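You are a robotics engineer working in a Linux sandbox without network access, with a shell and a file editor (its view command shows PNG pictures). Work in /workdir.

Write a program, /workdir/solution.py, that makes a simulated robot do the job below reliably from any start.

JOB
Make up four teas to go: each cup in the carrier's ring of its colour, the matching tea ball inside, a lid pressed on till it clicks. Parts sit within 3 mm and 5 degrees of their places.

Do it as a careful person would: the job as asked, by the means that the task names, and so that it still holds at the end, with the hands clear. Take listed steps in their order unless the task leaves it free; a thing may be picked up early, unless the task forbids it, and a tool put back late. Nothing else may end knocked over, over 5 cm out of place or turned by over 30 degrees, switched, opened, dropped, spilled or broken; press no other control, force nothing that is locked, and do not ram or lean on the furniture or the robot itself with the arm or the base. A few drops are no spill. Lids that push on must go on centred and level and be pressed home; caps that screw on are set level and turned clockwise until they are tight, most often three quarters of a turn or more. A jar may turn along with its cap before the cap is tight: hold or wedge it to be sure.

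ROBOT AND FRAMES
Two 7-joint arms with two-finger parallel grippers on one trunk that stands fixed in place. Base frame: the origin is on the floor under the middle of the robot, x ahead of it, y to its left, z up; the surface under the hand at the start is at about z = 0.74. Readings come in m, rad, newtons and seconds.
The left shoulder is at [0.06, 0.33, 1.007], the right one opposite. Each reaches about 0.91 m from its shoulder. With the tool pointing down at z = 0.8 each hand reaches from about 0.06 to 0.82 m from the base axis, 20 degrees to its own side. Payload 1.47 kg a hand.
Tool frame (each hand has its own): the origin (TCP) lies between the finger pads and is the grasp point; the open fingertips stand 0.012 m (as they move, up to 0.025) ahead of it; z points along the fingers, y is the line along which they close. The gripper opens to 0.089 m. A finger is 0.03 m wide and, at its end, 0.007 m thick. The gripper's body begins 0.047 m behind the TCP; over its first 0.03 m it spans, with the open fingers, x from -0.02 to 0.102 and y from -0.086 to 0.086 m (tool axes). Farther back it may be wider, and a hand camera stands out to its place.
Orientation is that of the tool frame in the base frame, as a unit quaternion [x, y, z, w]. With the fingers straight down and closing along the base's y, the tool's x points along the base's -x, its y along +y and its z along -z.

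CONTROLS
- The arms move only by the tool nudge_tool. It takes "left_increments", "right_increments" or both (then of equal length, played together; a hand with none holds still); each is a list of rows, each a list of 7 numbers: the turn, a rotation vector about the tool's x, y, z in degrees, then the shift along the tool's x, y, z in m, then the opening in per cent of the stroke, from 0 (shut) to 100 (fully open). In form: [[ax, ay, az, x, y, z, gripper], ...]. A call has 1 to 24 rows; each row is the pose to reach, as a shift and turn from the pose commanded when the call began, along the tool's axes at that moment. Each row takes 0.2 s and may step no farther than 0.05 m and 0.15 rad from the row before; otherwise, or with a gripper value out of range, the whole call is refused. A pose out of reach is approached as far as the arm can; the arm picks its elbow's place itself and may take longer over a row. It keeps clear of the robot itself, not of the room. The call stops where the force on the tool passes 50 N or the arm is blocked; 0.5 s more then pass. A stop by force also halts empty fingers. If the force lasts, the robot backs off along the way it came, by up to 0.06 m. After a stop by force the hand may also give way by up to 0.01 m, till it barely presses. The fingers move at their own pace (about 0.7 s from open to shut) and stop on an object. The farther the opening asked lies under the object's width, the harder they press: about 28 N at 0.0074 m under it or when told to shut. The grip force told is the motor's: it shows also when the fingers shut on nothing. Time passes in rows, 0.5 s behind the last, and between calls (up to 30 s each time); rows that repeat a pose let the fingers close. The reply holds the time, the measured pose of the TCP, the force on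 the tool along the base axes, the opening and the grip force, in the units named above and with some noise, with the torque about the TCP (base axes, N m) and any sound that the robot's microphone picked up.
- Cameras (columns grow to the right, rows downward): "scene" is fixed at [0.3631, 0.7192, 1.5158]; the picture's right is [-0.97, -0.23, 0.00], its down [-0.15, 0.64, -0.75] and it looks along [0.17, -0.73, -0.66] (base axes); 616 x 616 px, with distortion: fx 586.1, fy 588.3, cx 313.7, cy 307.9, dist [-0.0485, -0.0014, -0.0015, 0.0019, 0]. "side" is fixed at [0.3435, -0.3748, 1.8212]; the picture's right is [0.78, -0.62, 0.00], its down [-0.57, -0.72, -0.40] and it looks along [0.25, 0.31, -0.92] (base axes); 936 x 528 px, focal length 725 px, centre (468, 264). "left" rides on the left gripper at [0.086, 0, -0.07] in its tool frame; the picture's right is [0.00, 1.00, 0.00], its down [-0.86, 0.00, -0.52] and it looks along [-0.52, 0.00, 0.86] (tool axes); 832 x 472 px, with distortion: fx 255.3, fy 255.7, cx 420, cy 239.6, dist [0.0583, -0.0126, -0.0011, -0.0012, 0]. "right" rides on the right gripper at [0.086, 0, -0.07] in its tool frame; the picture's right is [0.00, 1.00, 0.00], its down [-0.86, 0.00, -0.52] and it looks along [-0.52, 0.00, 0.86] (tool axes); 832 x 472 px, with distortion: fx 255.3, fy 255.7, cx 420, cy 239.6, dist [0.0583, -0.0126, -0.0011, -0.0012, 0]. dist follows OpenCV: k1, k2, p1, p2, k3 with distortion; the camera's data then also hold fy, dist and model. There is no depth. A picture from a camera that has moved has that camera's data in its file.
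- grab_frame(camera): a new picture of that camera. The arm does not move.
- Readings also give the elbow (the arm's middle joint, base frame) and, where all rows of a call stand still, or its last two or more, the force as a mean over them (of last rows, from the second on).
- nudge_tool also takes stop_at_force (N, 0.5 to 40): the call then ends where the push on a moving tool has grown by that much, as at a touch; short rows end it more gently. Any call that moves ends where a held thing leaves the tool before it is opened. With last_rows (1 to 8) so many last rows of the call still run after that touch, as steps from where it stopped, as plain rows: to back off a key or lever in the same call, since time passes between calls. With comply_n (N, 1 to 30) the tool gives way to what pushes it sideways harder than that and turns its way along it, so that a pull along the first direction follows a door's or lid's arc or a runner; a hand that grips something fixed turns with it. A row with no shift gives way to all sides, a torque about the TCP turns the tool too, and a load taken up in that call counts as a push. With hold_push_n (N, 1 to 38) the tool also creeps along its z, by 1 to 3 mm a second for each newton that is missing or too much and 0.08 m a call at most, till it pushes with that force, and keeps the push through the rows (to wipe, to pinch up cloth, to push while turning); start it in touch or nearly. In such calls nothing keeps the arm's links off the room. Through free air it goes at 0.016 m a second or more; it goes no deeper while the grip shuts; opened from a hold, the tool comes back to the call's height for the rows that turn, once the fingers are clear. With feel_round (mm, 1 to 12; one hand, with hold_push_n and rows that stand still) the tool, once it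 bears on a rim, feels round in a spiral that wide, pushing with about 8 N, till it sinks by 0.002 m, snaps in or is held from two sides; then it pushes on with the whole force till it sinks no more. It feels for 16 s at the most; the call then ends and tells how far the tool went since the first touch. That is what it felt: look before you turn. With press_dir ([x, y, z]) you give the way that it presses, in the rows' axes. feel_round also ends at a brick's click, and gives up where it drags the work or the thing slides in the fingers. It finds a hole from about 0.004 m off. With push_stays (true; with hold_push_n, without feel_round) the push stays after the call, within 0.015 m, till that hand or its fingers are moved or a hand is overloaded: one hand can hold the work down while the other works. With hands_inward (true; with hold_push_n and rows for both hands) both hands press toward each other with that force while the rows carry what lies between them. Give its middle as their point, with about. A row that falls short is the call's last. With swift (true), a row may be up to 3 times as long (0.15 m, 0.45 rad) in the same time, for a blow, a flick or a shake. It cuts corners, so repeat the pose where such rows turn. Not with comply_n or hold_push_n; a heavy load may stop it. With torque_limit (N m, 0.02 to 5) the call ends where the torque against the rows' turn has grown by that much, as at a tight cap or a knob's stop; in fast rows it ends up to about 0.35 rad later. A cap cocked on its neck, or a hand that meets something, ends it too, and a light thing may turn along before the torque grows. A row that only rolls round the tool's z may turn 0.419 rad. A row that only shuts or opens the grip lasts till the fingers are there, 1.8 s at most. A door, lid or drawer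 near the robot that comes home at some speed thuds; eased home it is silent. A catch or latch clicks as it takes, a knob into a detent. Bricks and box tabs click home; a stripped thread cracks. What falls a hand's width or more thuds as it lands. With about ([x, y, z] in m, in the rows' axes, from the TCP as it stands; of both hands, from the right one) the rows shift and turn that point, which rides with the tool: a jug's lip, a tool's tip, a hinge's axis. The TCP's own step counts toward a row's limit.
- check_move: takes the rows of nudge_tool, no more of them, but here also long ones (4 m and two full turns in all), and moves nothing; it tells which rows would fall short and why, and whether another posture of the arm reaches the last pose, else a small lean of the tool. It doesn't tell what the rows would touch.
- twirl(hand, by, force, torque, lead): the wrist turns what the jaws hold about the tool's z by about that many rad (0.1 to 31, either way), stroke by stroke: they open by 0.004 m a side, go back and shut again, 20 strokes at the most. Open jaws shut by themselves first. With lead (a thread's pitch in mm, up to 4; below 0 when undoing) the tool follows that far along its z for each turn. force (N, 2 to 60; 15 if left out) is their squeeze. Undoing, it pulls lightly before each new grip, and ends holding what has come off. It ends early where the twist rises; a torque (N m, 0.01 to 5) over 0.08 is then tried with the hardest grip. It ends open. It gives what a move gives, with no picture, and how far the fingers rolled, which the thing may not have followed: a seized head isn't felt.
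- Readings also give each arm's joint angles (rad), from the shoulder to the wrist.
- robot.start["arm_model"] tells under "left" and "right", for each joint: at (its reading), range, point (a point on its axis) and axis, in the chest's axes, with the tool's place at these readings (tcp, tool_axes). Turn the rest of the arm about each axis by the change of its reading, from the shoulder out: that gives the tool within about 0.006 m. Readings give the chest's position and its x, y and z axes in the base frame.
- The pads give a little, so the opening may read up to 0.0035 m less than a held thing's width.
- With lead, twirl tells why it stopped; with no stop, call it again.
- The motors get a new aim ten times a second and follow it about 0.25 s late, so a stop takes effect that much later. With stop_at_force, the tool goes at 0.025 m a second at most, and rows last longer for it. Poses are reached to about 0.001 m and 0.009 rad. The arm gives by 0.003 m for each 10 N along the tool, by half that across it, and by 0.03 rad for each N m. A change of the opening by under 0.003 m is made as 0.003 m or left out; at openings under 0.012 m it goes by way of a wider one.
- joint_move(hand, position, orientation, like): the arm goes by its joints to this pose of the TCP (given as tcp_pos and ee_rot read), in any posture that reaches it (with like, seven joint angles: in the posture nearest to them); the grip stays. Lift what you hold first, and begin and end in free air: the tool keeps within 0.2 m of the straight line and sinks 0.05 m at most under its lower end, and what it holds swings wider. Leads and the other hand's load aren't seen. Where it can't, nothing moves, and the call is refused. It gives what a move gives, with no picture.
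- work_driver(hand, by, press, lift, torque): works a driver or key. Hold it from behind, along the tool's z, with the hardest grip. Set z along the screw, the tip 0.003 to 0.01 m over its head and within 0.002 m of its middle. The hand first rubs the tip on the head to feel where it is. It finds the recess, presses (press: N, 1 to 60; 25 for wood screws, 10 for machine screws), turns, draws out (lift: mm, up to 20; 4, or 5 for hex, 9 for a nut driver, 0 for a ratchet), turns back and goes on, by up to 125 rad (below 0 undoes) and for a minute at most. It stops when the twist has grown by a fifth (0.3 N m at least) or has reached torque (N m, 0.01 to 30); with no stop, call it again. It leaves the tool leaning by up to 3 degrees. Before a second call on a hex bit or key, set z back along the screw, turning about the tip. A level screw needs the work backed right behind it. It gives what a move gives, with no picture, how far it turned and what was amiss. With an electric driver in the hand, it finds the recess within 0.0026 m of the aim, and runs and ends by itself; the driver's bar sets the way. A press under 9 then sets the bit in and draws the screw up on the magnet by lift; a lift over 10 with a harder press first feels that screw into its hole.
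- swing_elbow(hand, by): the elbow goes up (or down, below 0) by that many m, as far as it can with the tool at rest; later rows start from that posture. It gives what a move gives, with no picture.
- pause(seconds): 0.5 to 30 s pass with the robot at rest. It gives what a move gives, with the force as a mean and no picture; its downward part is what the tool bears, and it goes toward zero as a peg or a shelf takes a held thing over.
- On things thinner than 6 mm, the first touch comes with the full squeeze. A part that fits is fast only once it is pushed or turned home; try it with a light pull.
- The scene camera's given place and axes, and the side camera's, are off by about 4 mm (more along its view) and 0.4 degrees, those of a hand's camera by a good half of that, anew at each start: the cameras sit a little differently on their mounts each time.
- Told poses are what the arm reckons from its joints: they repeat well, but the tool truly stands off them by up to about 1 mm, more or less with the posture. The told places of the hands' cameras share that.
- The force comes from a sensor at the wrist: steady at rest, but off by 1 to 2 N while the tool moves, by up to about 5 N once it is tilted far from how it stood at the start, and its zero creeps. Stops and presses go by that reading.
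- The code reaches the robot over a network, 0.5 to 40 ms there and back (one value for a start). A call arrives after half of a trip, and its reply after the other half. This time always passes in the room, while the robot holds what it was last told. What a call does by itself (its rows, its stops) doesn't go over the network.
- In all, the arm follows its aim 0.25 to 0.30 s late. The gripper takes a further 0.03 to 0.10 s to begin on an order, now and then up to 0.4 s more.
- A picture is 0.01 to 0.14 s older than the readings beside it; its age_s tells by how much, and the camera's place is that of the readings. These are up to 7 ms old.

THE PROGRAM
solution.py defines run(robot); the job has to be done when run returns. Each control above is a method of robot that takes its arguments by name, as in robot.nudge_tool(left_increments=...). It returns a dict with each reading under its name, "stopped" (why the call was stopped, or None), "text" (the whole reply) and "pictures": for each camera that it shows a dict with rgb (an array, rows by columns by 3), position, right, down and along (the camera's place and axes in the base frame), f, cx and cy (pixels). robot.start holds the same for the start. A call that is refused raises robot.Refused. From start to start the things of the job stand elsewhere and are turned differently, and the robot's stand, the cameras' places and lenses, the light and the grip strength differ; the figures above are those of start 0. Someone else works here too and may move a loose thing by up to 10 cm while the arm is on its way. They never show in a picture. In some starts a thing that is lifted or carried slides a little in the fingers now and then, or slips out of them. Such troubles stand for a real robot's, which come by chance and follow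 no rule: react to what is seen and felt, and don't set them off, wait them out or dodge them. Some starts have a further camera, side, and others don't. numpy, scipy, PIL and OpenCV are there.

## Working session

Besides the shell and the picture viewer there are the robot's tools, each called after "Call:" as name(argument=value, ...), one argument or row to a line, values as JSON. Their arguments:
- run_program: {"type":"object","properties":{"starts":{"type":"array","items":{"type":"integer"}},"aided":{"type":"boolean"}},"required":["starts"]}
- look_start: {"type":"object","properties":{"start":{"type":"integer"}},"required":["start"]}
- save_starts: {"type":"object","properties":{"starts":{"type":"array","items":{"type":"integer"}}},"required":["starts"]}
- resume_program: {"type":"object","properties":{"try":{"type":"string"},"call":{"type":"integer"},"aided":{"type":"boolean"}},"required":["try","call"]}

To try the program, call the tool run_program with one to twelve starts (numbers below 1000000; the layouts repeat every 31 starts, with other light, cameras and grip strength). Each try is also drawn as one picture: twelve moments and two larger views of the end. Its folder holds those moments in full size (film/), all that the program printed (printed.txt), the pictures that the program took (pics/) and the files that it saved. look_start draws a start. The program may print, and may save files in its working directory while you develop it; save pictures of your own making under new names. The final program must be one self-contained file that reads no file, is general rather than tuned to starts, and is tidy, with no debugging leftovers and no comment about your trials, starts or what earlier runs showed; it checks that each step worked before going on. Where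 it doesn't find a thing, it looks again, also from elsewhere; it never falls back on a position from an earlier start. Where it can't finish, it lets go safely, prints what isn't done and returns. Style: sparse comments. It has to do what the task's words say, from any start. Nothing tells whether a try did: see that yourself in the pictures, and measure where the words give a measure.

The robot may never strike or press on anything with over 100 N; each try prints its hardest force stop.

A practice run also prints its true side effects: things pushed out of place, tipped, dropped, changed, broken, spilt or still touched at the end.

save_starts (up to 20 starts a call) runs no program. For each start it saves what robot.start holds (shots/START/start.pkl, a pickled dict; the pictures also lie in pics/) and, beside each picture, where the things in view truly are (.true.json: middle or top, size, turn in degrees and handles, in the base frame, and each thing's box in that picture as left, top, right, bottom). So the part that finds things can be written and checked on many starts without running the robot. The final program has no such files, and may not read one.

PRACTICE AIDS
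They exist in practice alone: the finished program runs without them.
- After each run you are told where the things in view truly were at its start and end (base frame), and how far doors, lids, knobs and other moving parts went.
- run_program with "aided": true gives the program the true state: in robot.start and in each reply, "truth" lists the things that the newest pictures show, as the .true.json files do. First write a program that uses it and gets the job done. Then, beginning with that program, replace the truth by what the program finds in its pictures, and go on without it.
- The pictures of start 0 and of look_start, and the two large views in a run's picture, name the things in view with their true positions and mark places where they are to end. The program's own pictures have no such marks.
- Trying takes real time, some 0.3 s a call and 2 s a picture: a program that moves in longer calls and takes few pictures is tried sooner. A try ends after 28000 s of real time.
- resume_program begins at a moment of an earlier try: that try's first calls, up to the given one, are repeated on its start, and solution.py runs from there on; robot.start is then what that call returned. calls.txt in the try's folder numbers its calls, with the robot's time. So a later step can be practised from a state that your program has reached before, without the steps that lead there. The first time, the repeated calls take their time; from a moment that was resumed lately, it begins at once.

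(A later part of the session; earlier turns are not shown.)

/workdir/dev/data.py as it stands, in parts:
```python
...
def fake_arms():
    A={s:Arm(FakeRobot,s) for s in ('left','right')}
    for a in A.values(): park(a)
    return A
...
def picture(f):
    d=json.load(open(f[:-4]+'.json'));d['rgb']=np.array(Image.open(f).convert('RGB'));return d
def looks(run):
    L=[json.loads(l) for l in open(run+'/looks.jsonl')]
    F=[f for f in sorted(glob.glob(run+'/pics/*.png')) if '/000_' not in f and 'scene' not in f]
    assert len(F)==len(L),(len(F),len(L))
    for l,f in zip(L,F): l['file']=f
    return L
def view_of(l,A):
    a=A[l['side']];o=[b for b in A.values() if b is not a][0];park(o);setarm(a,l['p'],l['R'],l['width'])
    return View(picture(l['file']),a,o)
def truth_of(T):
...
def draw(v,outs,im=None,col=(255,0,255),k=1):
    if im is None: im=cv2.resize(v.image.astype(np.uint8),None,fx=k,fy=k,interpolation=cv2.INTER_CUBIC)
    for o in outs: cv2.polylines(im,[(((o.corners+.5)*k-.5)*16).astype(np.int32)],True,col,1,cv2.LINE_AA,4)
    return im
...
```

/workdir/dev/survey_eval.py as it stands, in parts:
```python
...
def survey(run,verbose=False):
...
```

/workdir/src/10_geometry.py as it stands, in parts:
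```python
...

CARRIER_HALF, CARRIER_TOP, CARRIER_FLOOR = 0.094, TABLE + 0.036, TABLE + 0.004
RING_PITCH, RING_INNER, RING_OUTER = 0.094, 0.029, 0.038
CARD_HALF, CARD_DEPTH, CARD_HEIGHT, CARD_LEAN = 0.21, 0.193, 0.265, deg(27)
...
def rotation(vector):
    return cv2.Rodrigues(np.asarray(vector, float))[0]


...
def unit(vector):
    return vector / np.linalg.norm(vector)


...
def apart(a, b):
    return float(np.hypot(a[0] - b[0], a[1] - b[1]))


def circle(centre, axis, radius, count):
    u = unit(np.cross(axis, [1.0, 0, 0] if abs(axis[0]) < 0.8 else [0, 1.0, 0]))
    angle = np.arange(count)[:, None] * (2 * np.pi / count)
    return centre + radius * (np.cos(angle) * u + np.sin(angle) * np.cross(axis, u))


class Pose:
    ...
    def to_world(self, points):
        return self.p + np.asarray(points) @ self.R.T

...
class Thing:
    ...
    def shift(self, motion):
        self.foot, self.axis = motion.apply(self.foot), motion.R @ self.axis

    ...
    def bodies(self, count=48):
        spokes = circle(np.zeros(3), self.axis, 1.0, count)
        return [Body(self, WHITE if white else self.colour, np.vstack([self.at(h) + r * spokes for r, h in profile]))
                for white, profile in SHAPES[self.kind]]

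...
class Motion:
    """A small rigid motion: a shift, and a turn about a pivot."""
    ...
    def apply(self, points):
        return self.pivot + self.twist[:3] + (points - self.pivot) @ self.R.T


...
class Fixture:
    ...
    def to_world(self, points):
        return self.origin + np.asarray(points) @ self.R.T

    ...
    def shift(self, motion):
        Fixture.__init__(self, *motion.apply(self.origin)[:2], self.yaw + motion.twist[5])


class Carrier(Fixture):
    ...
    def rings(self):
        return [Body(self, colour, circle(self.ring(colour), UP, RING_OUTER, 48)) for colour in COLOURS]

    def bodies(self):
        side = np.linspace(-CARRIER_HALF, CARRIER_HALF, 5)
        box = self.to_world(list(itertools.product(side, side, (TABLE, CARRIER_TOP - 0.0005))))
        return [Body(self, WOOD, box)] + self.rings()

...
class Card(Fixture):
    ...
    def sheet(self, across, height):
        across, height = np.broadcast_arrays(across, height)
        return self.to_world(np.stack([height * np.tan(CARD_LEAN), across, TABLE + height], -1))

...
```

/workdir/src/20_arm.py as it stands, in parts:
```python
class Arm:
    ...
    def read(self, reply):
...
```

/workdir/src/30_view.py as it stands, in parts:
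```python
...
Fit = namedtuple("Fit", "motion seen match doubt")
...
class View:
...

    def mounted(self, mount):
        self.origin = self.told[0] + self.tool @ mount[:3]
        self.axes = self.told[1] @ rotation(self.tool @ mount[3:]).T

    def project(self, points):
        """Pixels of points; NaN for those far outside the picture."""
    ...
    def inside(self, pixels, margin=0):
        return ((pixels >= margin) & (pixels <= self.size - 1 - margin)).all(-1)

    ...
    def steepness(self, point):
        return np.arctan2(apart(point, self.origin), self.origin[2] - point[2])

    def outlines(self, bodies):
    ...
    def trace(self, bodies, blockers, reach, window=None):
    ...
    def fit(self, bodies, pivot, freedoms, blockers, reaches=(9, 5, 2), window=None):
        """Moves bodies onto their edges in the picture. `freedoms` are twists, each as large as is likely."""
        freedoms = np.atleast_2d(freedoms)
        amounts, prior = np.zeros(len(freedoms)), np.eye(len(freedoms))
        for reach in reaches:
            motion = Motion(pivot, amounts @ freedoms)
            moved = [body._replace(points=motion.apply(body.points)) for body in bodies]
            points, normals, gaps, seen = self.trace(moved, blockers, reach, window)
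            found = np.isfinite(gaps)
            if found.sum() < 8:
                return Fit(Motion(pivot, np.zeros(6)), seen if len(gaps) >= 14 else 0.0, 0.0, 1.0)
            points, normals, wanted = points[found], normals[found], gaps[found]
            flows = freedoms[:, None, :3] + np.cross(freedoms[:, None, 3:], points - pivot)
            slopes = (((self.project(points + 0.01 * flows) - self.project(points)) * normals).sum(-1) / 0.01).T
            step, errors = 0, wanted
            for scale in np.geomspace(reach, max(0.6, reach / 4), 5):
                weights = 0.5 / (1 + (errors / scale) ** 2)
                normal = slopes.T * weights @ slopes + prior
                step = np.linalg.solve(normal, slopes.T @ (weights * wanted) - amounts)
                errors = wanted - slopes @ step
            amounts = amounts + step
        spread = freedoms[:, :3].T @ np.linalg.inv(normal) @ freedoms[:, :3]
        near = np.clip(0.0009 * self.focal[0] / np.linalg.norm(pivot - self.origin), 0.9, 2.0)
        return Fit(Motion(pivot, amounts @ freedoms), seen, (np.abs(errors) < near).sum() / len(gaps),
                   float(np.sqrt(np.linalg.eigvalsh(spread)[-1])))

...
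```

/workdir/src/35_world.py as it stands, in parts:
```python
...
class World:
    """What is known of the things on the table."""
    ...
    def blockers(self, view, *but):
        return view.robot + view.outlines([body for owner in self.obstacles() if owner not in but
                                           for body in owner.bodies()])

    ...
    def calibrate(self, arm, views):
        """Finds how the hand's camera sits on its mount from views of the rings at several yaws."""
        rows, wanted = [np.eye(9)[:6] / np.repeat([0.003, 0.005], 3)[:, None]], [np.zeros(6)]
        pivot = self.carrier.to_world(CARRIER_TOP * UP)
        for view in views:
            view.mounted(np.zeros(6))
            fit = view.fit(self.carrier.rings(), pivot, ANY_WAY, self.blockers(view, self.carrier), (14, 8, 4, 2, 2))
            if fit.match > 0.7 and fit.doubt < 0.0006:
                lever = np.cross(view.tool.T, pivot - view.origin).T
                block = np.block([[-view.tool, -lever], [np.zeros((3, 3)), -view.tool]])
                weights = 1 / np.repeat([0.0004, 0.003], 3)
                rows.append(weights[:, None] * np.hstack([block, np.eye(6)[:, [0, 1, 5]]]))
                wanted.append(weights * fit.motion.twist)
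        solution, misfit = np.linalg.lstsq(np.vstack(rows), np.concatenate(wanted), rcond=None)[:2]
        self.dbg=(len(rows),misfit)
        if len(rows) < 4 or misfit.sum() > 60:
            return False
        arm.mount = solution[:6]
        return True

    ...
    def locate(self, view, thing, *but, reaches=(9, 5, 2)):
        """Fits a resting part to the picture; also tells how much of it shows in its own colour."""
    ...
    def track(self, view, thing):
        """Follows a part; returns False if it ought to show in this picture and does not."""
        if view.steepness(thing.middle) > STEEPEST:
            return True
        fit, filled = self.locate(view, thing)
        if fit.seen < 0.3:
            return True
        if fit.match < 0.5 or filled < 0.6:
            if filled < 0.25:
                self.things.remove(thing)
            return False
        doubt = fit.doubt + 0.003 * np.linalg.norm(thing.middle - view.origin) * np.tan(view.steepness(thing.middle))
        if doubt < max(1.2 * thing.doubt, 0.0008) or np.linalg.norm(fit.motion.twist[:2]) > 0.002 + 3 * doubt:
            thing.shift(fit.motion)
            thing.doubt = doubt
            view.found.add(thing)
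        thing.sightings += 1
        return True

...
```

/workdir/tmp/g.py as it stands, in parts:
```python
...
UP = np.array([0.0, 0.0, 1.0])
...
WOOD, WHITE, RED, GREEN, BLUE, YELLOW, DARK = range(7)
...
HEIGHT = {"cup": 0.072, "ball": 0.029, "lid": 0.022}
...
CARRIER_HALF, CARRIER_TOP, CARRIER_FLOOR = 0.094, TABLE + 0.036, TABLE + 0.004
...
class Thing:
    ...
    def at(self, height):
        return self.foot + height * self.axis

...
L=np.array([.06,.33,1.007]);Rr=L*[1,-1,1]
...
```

View /workdir/tmp/a.png

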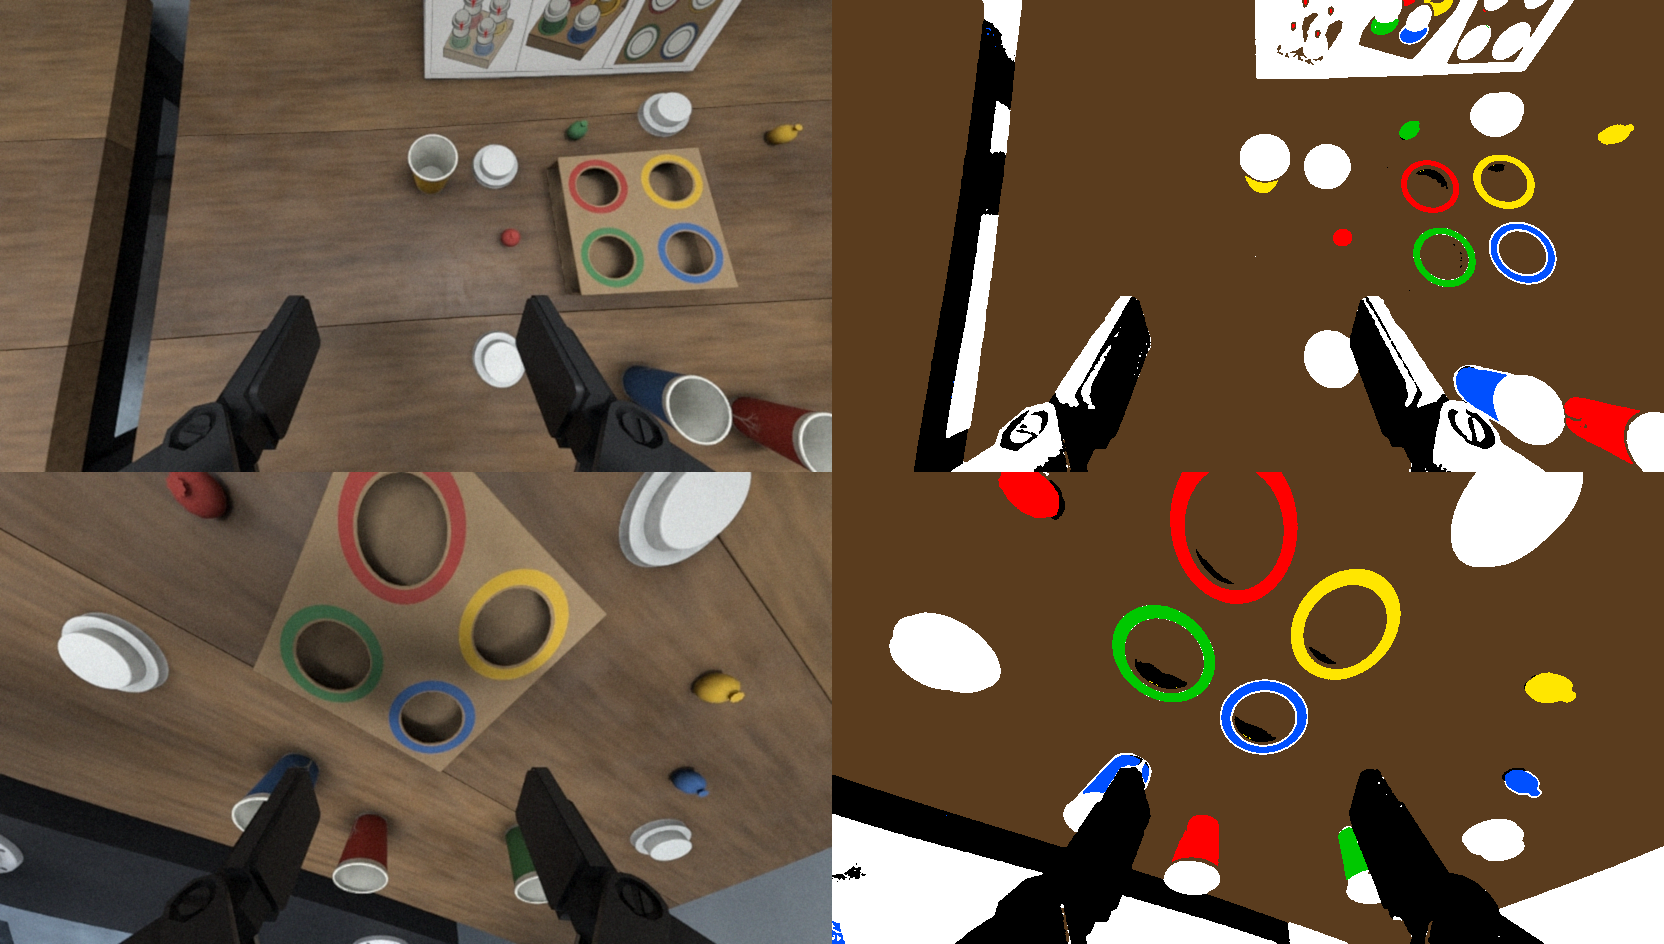

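```bash
cd /workdir && python3 - <<'E'
p='src/30_view.py';s=open(p).read()
s=s.replace('''    def mounted(self, mount):
''','''    def mounted(self, mount):
        self.slack = 0.0005 if mount.any() else 0.005
''')
s=s.replace('''        freedoms = np.atleast_2d(freedoms)
''','''        freedoms = np.vstack([freedoms, np.r_[self.slack * unit(pivot - self.origin), 0, 0, 0]])
''')
s=s.replace('''        spread = freedoms[:, :3].T @ np.linalg.inv(normal) @ freedoms[:, :3]
''','''        spread = freedoms[:-1, :3].T @ np.linalg.inv(normal)[:-1, :-1] @ freedoms[:-1, :3]
''').replace('''        return Fit(Motion(pivot, amounts @ freedoms), seen, (np''','''        return Fit(Motion(pivot, amounts[:-1] @ freedoms[:-1]), seen, (np''')
open(p,'w').write(s)
p='src/35_world.py';s=open(p).read()
s=s.replace('''            view.mounted(np.zeros(6))
''','''            view.mounted(np.zeros(6))
            view.slack = 0.0
''')
s=s.replace("np.repeat([0.003, 0.005], 3)","np.repeat([0.004, 0.005], 3)")
s=s.replace("doubt = fit.doubt + 0.003 * np.linalg.norm(thing.middle - view.origin) * np.tan(view.steepness(thing.middle))","doubt = fit.doubt + view.slack * np.tan(view.steepness(thing.middle))")
open(p,'w').write(s)
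E
python3 dev/survey_eval.py runs/011_start34 runs/012_start* | sed 's/np.float64//g; s/array//g'
```

```text
runs/011_start34
  cal True (4, ([6.14577632])) [ 3.5 -1.3 -1.4] [-0.18 -0.15  0.01]
  cal True (4, ([4.94145682])) [-0.2  0.1  5. ] [ 0.13 -0.13 -0.  ]
   c0.6 b1.0 c4.0 MISS yellow ball [ 0.903 -0.182] c0.4 b3.1 MISS blue cup [0.45  0.393] b0.7 l1.9 l1.6 l1.3 l1.1 EXTRA [('lid', ([0.45, 0.38]), 1)]
   carrier [0.2 0.4] 0.26 card (([0.749, 0.073]), (3.0)) (([0.752, 0.075]), 4) 3.2s
runs/012_start32
  cal True (4, ([11.13077259])) [1.8 1.1 7.6] [-0.08 -0.27 -0.  ]
  cal True (4, ([5.34953172])) [-0.7 -0.3  2.9] [-0.17 -0.33  0.  ]
   c3.5 b1.8 c1.7 b5.2 c2.2 b2.0 c2.3 b2.9 l3.1 l2.2 l5.1 l0.2 EXTRA []
   carrier [-0.9  1.3] -0.34 card (([0.908, 0.058]), (-3.0)) (([0.902, 0.054]), -3) 3.2s
runs/012_start33
  cal True (4, ([17.61443541])) [-0.8 -2.   6.6] [-0.33 -0.35  0.01]
  cal True (4, ([12.37922291])) [0.5 1.2 3.4] [-0.12 -0.22 -0.02]
   c6.1 b2.9 c2.8 b6.3 MISS green cup [ 0.68  -0.282] b2.6 c1.5 b4.4 l3.9 l1.5 l6.2 l3.8 EXTRA []
   carrier [-1.4 -0.6] -0.11 card (([0.893, 0.034]), (3.0)) (([0.884, 0.04 ]), 4) 3.1s
runs/012_start35
  cal True (4, ([6.23637181])) [-1.6  1.1  3.5] [ 0.03 -0.28 -0.01]
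  cal True (4, ([9.27314925])) [ 0.6 -0.2  0.7] [ 0.44 -0.18  0.  ]
   c6.5 b5.9 c2.7 b0.8 MISS green cup [ 0.295 -0.074] b3.6 c4.5 b3.3 l2.8 l3.9 l4.9 l4.6 EXTRA []
   carrier [ 2.7 -0.1] -0.11 card (([0.842, 0.049]), (-7.5)) (([0.838, 0.046]), -7) 3.2s
runs/012_start36
  cal True (4, ([6.41418616])) [-2.3  1.1  3.1] [ 0.06 -0.37 -0.  ]
  cal True (4, ([8.33890124])) [-0.4 -1.   3.6] [ 0.07 -0.05  0.  ]
   c4.9 b0.2 c2.7 b1.7 c1.0 b0.2 c4.0 b1.4 l5.3 l1.6 l2.1 l0.1 EXTRA []
   carrier [0.7 0.3] -0.01 card (([ 0.833, -0.086]), (-4.5)) (([ 0.832, -0.091]), -5) 3.0s
runs/012_start37
  cal True (4, ([4.57109021])) [-1.3  0.3  3.6] [ 0.22 -0.17 -0.  ]
  cal True (4, ([5.60915387])) [-0.5  0.9  4.9] [-0.09 -0.03 -0.  ]
   c1.2 b3.0 c1.6 b4.0 c2.1 b2.4 c2.2 b0.7 l2.7 l1.6 l1.9 l1.6 EXTRA []
   carrier [-1.3 -0.9] 0.02 card (([0.929, 0.016]), (1.5)) (([0.926, 0.015]), 2) 3.2s
runs/012_start38
  cal True (4, ([7.05777157])) [-1.2  0.8  0.5] [ 0.17 -0.29 -0.01]
  cal True (4, ([10.731723])) [ 1.4 -0.2 -2.5] [0.06 0.1  0.  ]
   c7.4 b4.6 c4.4 b2.4 c2.0 b11.1 c6.5 MISS blue ball [ 0.649 -0.164] l4.4 l2.9 l4.8 l3.7 EXTRA []
   carrier [-0.2 -3.5] 0.15 card (([ 0.821, -0.026]), (3.0)) (([ 0.824, -0.016]), 3) 3.4s
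runs/012_start39
  cal True (4, ([6.73025324])) [-1.4  0.1  6.7] [-0.03 -0.15 -0.  ]
  cal True (4, ([10.48746734])) [-1.6 -0.7  6.9] [ 0.15 -0.37  0.  ]
   c3.2 b1.3 c1.9 b2.1 c3.4 b2.2 c3.0 b3.8 l1.6 l3.5 l0.7 l1.8 EXTRA []
   carrier [2.1 2.5] 0.04 card (([ 0.809, -0.032]), (1.5)) (([ 0.802, -0.032]), 0) 3.4s
runs/012_start40
  cal True (4, ([9.48252968])) [-1.7 -0.9  7.4] [-0.21 -0.11  0.01]
  cal True (4, ([18.91777011])) [-1.1  1.2  9.1] [ 0.01 -0.14 -0.01]
   c3.8 b2.8 c7.7 b7.6 c4.2 b1.1 c1.5 b4.7 l3.7 l5.0 l5.0 l6.0 EXTRA []
   carrier [-0.2 -1. ] 0.33 card (([0.818, 0.079]), (-4.5)) (([0.814, 0.081]), -5) 3.5s
```

```bash
cd /workdir && cat > tmp/t4.py <<'E'
import sys;sys.path.insert(0,'dev')
from data import *
from scipy.optimize import least_squares
for run in ['runs/011_start34']+sorted(glob.glob('runs/012_start*')):
    A=fake_arms();L=looks(run);obs=[]
    car=[truth_of(l['truth'])[1] for l in L[:10] if truth_of(l['truth'])[1]][0]
    for l in L[2:10]:
        v=view_of(l,A);th,_,_=truth_of(l['truth']);bl=v.robot+v.outlines([b for x in th for b in x.bodies()])
        f=v.fit(car.rings(),car.to_world(CARRIER_TOP*UP),ANY_WAY,bl,(14,8,4,2,2))
        for b in car.rings():
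            P,N,G,_=v.trace([b._replace(points=f.motion.apply(b.points))],bl,3);ok=np.isfinite(G)
            if ok.sum()>10: obs.append((v,l['side'],b.label,(v.project(P)+G[:,None]*N)[ok]))
    flat=[np.c_[cv2.undistortPoints(((q-v.centre)/v.focal).reshape(-1,1,2),np.eye(3),v.distortion)[:,0],np.ones(len(q))] for v,_,_,q in obs]
    def res(x):
        R=rotation(UP*x[14]);out=[x[:12]/np.tile(np.repeat([0.004,0.005],3),2)*0.001]
        for (v,s,c,q),fl in zip(obs,flat):
            v.mounted(x[:6] if s=='left' else x[6:12]);r=fl@v.axes;p=v.origin+r*((x[17]-v.origin[2])/r[:,2])[:,None]
            cen=np.r_[x[12:14],0]+R@np.r_[np.array(car.corners[c])*x[15:17]/2,0]
            out.append(np.hypot(*(p-cen)[:,:2].T)-x[18])
        return np.concatenate(out)*1000
    r=least_squares(res,np.r_[np.zeros(12),car.origin[:2],0,.094,.094,.776,.038],x_scale=0.001,loss='soft_l1',f_scale=0.4);x=r.x
    print(run[9:],'pitch',(x[15:17]*1000).round(2),'z',round(x[17],4),'r',round(x[18]*1000,2),'c',((x[12:14]-car.origin[:2])*1000).round(1),round(np.degrees(x[14]),2),'mounts',(x[:3]*1000).round(1),(x[6:9]*1000).round(1),np.degrees(x[[4,10]]).round(2),'rms',r.fun.std().round(2))
E
python3 tmp/t4.py
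```

```text
start34 pitch [96.01 96.02] z 0.778 r 38.4 c [-0.3  1. ] 0.07 mounts [ 4.1 -1.4 -7.3] [ 0.7  0.5 -0.6] [-0.04 -0.13] rms 0.14
start32 pitch [95.87 95.89] z 0.7762 r 38.32 c [-0.3 -0.3] -0.09 mounts [2.2 0.8 4.1] [ 0.1 -0.4 -0.4] [-0.19 -0.37] rms 0.26
start33 pitch [96.04 95.91] z 0.7782 r 38.32 c [ 1.1 -0.2] -0.11 mounts [-0.1 -2.5  1.4] [ 0.3  0.6 -2.5] [-0.43  0.05] rms 0.53
start35 pitch [95.95 95.98] z 0.7769 r 38.33 c [ 0.6 -0. ] -0.04 mounts [-1.2  0.8 -1. ] [ 0.8 -0.8 -3.6] [-0.11 -0.01] rms 0.32
start36 pitch [95.71 95.72] z 0.7767 r 38.25 c [-0.4  0.2] -0.02 mounts [-1.5  0.7 -0.4] [-0.3 -1.8 -0.1] [-0.47  0.11] rms 0.27
start37 pitch [96.25 96.24] z 0.7766 r 38.51 c [-0.1  0.6] 0.04 mounts [-0.5  1.  -1.2] [-0.   0.9 -0.4] [-0.09  0.22] rms 0.32
start38 pitch [95.84 95.78] z 0.7762 r 38.28 c [-0.4 -1.2] -0.22 mounts [-0.3  0.7 -3.1] [ 1.6 -1.  -6.4] [-0.25  0.49] rms 0.87
start39 pitch [95.91 95.94] z 0.7774 r 38.34 c [-0.3  0.9] 0.06 mounts [-1.2 -0.1  1.8] [-0.8 -0.6  2.5] [ 0.06 -0.53] rms 0.52
start40 pitch [95.6  95.63] z 0.7769 r 38.23 c [ 0.4 -0.1] 0.07 mounts [-1.3 -1.6  3.7] [-0.7  0.1  5.6] [-0.02 -0.13] rms 0.3
```

```bash
cd /workdir && sed -i 's/RING_PITCH, RING_INNER, RING_OUTER = 0.094, 0.029, 0.038/RING_PITCH, RING_INNER, RING_OUTER = 0.096, 0.0295, 0.0384/; s/0.094, TABLE + 0.036, TABLE + 0.004/0.094, TABLE + 0.0366, TABLE + 0.004/' src/10_geometry.py && cat > tmp/t5.py <<'E'
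import sys;sys.path.insert(0,'dev')
from survey_eval import *
for run in ['runs/012_start38','runs/012_start33','runs/012_start37']:
    A,L,W,dt=survey(run,True)
    for l in L[2:10]+[l for l in L[10:30] if l['tag'] in('over','after')]:
        v=view_of(l,A);th,car,_=truth_of(l['truth']);v.slack=0
        if not car: continue
        bl=v.robot+v.outlines([b for x in th for b in x.bodies()])
        f=v.fit(car.rings(),car.to_world(CARRIER_TOP*UP),ANY_WAY,bl,(14,8,4,2,2))
        print(l['tag'],l['side'],picture(l['file'])['age_s'],(f.motion.twist[:3]*1000).round(1),np.degrees(f.motion.twist[3:]).round(2),round(f.match,2))
E
python3 tmp/t5.py
```

```text
  cal True (4, array([7.11548301])) [-0.4  0.9 -3.7] [ 0.19 -0.26 -0.01]
  cal True (4, array([11.53914525])) [ 2.3 -0.1 -6.7] [0.07 0.11 0.  ]
wide left 0.032 [0.6 0.6 0.2] [-0.09  0.07  0.16] 1.0
calib left 0.04 [0.2 0.6 0.1] [-0.19  0.08  0.11] 1.0
calib left 0.038 [ 0.   0.6 -0. ] [-0.21 -0.1   0.07] 1.0
calib left 0.045 [ 0.2  0.5 -0.1] [-0.12 -0.17  0.04] 1.0
calib right 0.035 [-0.8 -2.7 -0.2] [-0.31 -0.1   0.07] 1.0
calib right 0.033 [-1.  -2.7 -0. ] [-0.16  0.04  0.13] 1.0
calib right 0.041 [-0.8 -2.6  0.1] [-0.19  0.25  0.14] 1.0
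over left 0.044 [0.4 0.7 0.1] [-0.09 -0.08  0.1 ] 1.0
after left 0.038 [0.2 0.6 0.3] [-0.11 -0.09  0.11] 0.99
over left 0.032 [0.2 0.6 0.3] [-0.03 -0.04  0.09] 0.99
after left 0.038 [0.1 0.7 0.4] [-0.03 -0.05  0.08] 0.98
over right 0.026 [-0.4 -2.2  0.2] [-0.1   0.05  0.16] 1.0
after right 0.015 [-0.7 -2.2  0.1] [-0.15  0.02  0.14] 0.99
over left 0.035 [-0.1  0.7 -0.1] [ 0.09 -0.02  0.04] 1.0
after left 0.04 [-0.1  0.7 -0.1] [ 0.02 -0.04  0.03] 1.0
over left 0.019 [0.2 0.7 0.4] [-0.05  0.03  0.12] 0.99
  cal True (4, array([14.59363147])) [-0.1 -2.   2.6] [-0.32 -0.32  0.01]
  cal True (4, array([4.70863107])) [ 0.8  1.3 -0.8] [-0.09 -0.08 -0.02]
wide left 0.035 [ 3.  -0.6  0.5] [-0.12  0.06  0.12] 1.0
calib left 0.027 [ 1.5 -0.7 -0. ] [-0.17 -0.2   0.09] 1.0
calib left 0.018 [ 1.7 -0.5 -0. ] [-0.1  -0.24  0.11] 1.0
calib left 0.033 [ 1.4 -0.7  0.1] [ 0.22 -0.38  0.07] 1.0
wide right 0.028 [-0.3  1.6  2.2] [0.21 0.14 0.  ] 1.0
calib right 0.049 [-0.   0.5 -0.1] [ 0.1  -0.08 -0.1 ] 1.0
calib right 0.041 [0.1 0.9 0. ] [-0.   -0.21 -0.08] 1.0
calib right 0.033 [0.2 0.4 0.1] [-0.18 -0.   -0.1 ] 1.0
over left 0.049 [ 1.5 -1.1 -0.3] [ 0.19 -0.2   0.12] 0.99
after left 0.021 [ 1.7 -0.9 -0. ] [ 0.21 -0.22  0.13] 0.99
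over left 0.027 [ 1.6 -1.1  0.4] [ 0.12 -0.1   0.14] 0.99
after left 0.024 [ 1.7 -1.2  0.4] [ 0.2  -0.09  0.11] 0.99
over right 0.03 [0.4 0.1 0.2] [ 0.07  0.08 -0.05] 0.98
after right 0.049 [0.4 0.3 0.1] [-0.04  0.11 -0.05] 0.97
over left 0.049 [ 1.3 -1.   0. ] [ 0.37 -0.06  0.06] 1.0
after left 0.042 [ 1.4 -0.9  0.1] [ 0.3  -0.2   0.05] 0.98
over left 0.025 [ 1.8 -0.6  0.1] [ 0.17 -0.12  0.08] 0.98
  cal True (4, array([1.27258497])) [-0.5  0.3 -0.5] [ 0.22 -0.15 -0.  ]
  cal True (4, array([0.94347606])) [0.3 1.  0.8] [-0.07  0.01 -0.01]
wide left 0.039 [0.  1.1 0.5] [-0.16  0.15  0.07] 1.0
calib left 0.054 [-0.   1.1 -0. ] [ 0.01 -0.02  0.1 ] 1.0
calib left 0.045 [-0.1  1.2  0. ] [-0.09 -0.03  0.09] 1.0
calib left 0.037 [-0.   1.1 -0. ] [0.02 0.02 0.1 ] 1.0
calib right 0.028 [-0.3 -0.1 -0.1] [-0.    0.07  0.02] 1.0
calib right 0.043 [-0.3 -0.1  0.1] [ 0.05 -0.07  0.01] 1.0
calib right 0.034 [-0.3 -0.1  0. ] [-0.04  0.06  0.01] 1.0
over left 0.044 [0.1 1.  0.3] [-0.1   0.06  0.09] 1.0
after left 0.037 [-0.1  1.2  0.1] [-0.05  0.09  0.07] 0.99
over left 0.034 [0.  1.  0.4] [-0.2   0.04  0.09] 1.0
after left 0.025 [ 0.1  0.9 -0.1] [0.   0.1  0.05] 1.0
over right 0.042 [-0.2 -0.3 -0. ] [-0.15  0.09  0.05] 0.99
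after right 0.031 [-0.3 -0.3 -0.3] [-0.2   0.09  0.04] 0.98
over left 0.039 [ 0.2  1.4 -0.2] [0.07 0.12 0.04] 1.0
after left 0.041 [-0.3  1.4 -0.2] [0.08 0.1  0.05] 0.99
over left 0.034 [0.1 1.4 0.2] [-0.03  0.05  0.08] 0.99
```

```bash
cd /workdir && cat > tmp/t6.py <<'E'
import sys;sys.path.insert(0,'dev')
from survey_eval import *
RES={};POS={}
for run in ['runs/011_start34']+sorted(glob.glob('runs/012_start*')):
    A,L,W,dt=survey(run)
    for l in L[3:]:
        if l['held'] or l['tag'] in ('wide',): continue
        v=view_of(l,A);th,car,card=truth_of(l['truth']);v.slack=1e-5
        W=World();W.things=th;W.carrier=car;W.card=card
        off=None
        if car and v.steepness(car.to_world(CARRIER_TOP*UP))<0.9:
            f=v.fit(car.rings(),car.to_world(CARRIER_TOP*UP),SLIDE_AND_TURN,W.blockers(v,car),(8,4,2))
            if f.match>0.8 and f.doubt<3e-4: off=f.motion.twist[:3]
        for x in th:
            d=np.linalg.norm(x.middle-v.origin)
            if d>0.3 or v.steepness(x.middle)>1.0 or x.tilt: continue
            seated=x.foot[2]>0.742;x.seat=RED if seated else None
            f,fill=W.locate(v,x)
            if f.match<0.6 or f.seen<0.6: continue
            key=x.kind+('*' if seated else '')
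            if off is not None and apart(x.foot,car.origin)<0.25:
                u=unit((x.foot-v.origin)*[1,1,0]);e=f.motion.twist[:3]-off
                POS.setdefault(key,[]).append((np.tan(v.steepness(x.middle)),e@u*1000,e@np.cross(UP,u)*1000))
            if x.kind=='ball' and seated: continue
            x.shift(f.motion)
            bl=W.blockers(v,x)
            for k,b in enumerate(x.bodies()):
                P,N,G,_=v.trace([b],bl+v.outlines([x.bodies()[1-k]]),3);ok=np.isfinite(G)
                for p,g in zip(P[ok],G[ok]):
                    h=p[2]-x.foot[2];u=unit((x.foot-v.origin)*[1,1,0]);c=unit((p-x.foot)*[1,1,0])@u
                    RES.setdefault((x.kind,k,round(h*1000/(2 if x.kind!='cup' or k else 16))*(2 if x.kind!='cup' or k else 16),'far' if c>.6 else 'near' if c<-.6 else 'side'),[]).append(g*np.linalg.norm(p-v.origin)/255*1000*(unit(p-v.origin)@v.axes[2])**1.5)
for k,x in sorted(RES.items()):
    if len(x)>300: print(k,len(x),np.median(x).round(2),(np.subtract(*np.percentile(x,[84,16]))/2).round(2))
for k,x in POS.items():
    x=np.array(x);print(k,len(x),'radial = a*tan+b',np.polyfit(x[:,0],x[:,1],1).round(2),'sd',x[:,1].std().round(2),'side',x[:,2].mean().round(2),x[:,2].std().round(2))
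E
python3 tmp/t6.py
```

```text
('ball', 0, 4, 'near') 1574 0.1 0.48
('ball', 0, 4, 'side') 381 0.25 0.32
('ball', 0, 10, 'near') 317 -0.01 0.31
('ball', 0, 10, 'side') 1650 -0.02 0.26
('ball', 0, 18, 'far') 856 0.14 0.32
('ball', 0, 18, 'side') 905 0.12 0.29
('ball', 1, 30, 'far') 471 -0.02 0.23
('cup', 0, 0, 'near') 1570 -0.44 0.47
('cup', 0, 0, 'side') 546 -0.1 0.5
('cup', 0, 16, 'side') 761 0.04 0.29
('cup', 0, 32, 'side') 757 0.14 0.23
('cup', 0, 48, 'side') 441 0.2 0.26
('cup', 1, 66, 'near') 7470 -0.07 0.66
('cup', 1, 66, 'side') 361 -0.15 0.42
('cup', 1, 68, 'near') 399 -0.05 0.48
('cup', 1, 70, 'near') 5184 0.14 0.19
('cup', 1, 70, 'side') 7594 0.24 0.26
('cup', 1, 72, 'far') 11162 0.04 0.3
('cup', 1, 72, 'side') 7955 0.21 0.27
('lid', 0, 0, 'near') 8116 -0.05 0.17
('lid', 0, 0, 'side') 5174 -0.22 0.34
('lid', 0, 8, 'side') 670 0.29 0.19
('lid', 0, 10, 'far') 1683 -0.07 0.17
('lid', 0, 10, 'side') 3466 0.23 0.2
('lid', 1, 22, 'far') 3223 -0.69 0.22
('lid', 1, 22, 'side') 489 -0.66 0.19
cup* 289 radial = a*tan+b [ 1.39 -0.32] sd 0.68 side 0.02 0.47
lid 20 radial = a*tan+b [-0.46  0.81] sd 0.46 side -0.05 0.72
ball* 60 radial = a*tan+b [0.   0.12] sd 0.41 side 0.01 0.43
lid* 94 radial = a*tan+b [-0.19  0.55] sd 0.41 side -0.01 0.43
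ball 63 radial = a*tan+b [0.38 0.18] sd 0.54 side -0.04 0.47
cup 25 radial = a*tan+b [ 1.56 -0.5 ] sd 0.85 side 0.18 0.59
```

```bash
cd /workdir && cat > tmp/t7.py <<'E'
import sys;sys.path.insert(0,'dev')
from survey_eval import *
A,L,W,dt=survey('runs/012_start37');ims=[]
def crop(i,kind,rank=0,k=4):
    l=L[i];v=view_of(l,A);th,car,card=truth_of(l['truth']);W=World();W.things=th;W.carrier=car;W.card=card
    x=sorted([t for t in th if t.kind==kind and v.inside(v.project(t.middle),30)],key=lambda t:np.linalg.norm(t.middle-v.origin))[rank]
    x.seat=RED if x.foot[2]>0.742 else None
    f,_=W.locate(v,x);x.shift(f.motion)
    im=draw(v,[],k=k);bl=W.blockers(v,x)
    P,N,G,_=v.trace(x.bodies(),bl,3);uv=v.project(P)
    for p,n,g in zip(uv,N,G):
        cv2.circle(im,tuple(((p+.5)*k-.5).round().astype(int)),1,(255,0,255),-1)
        if np.isfinite(g):cv2.circle(im,tuple(((p+g*n+.5)*k-.5).round().astype(int)),1,(0,255,255),-1)
    c=(v.project(x.at(0.7*HEIGHT[kind]))*k).astype(int);im=np.pad(im,((300,300),(300,300),(0,0)))
    ims.append(np.clip(im[c[1]+10:c[1]+590,c[0]+10:c[0]+590]*1.3,0,255).astype(np.uint8))
crop(10,'cup');crop(13,'cup');crop(29,'cup',1);crop(48,'lid');crop(49,'lid');crop(27,'ball',k=8)
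sheet(ims,3,'tmp/a.png')
E
python3 tmp/t7.py
```

```text
(no output)
```

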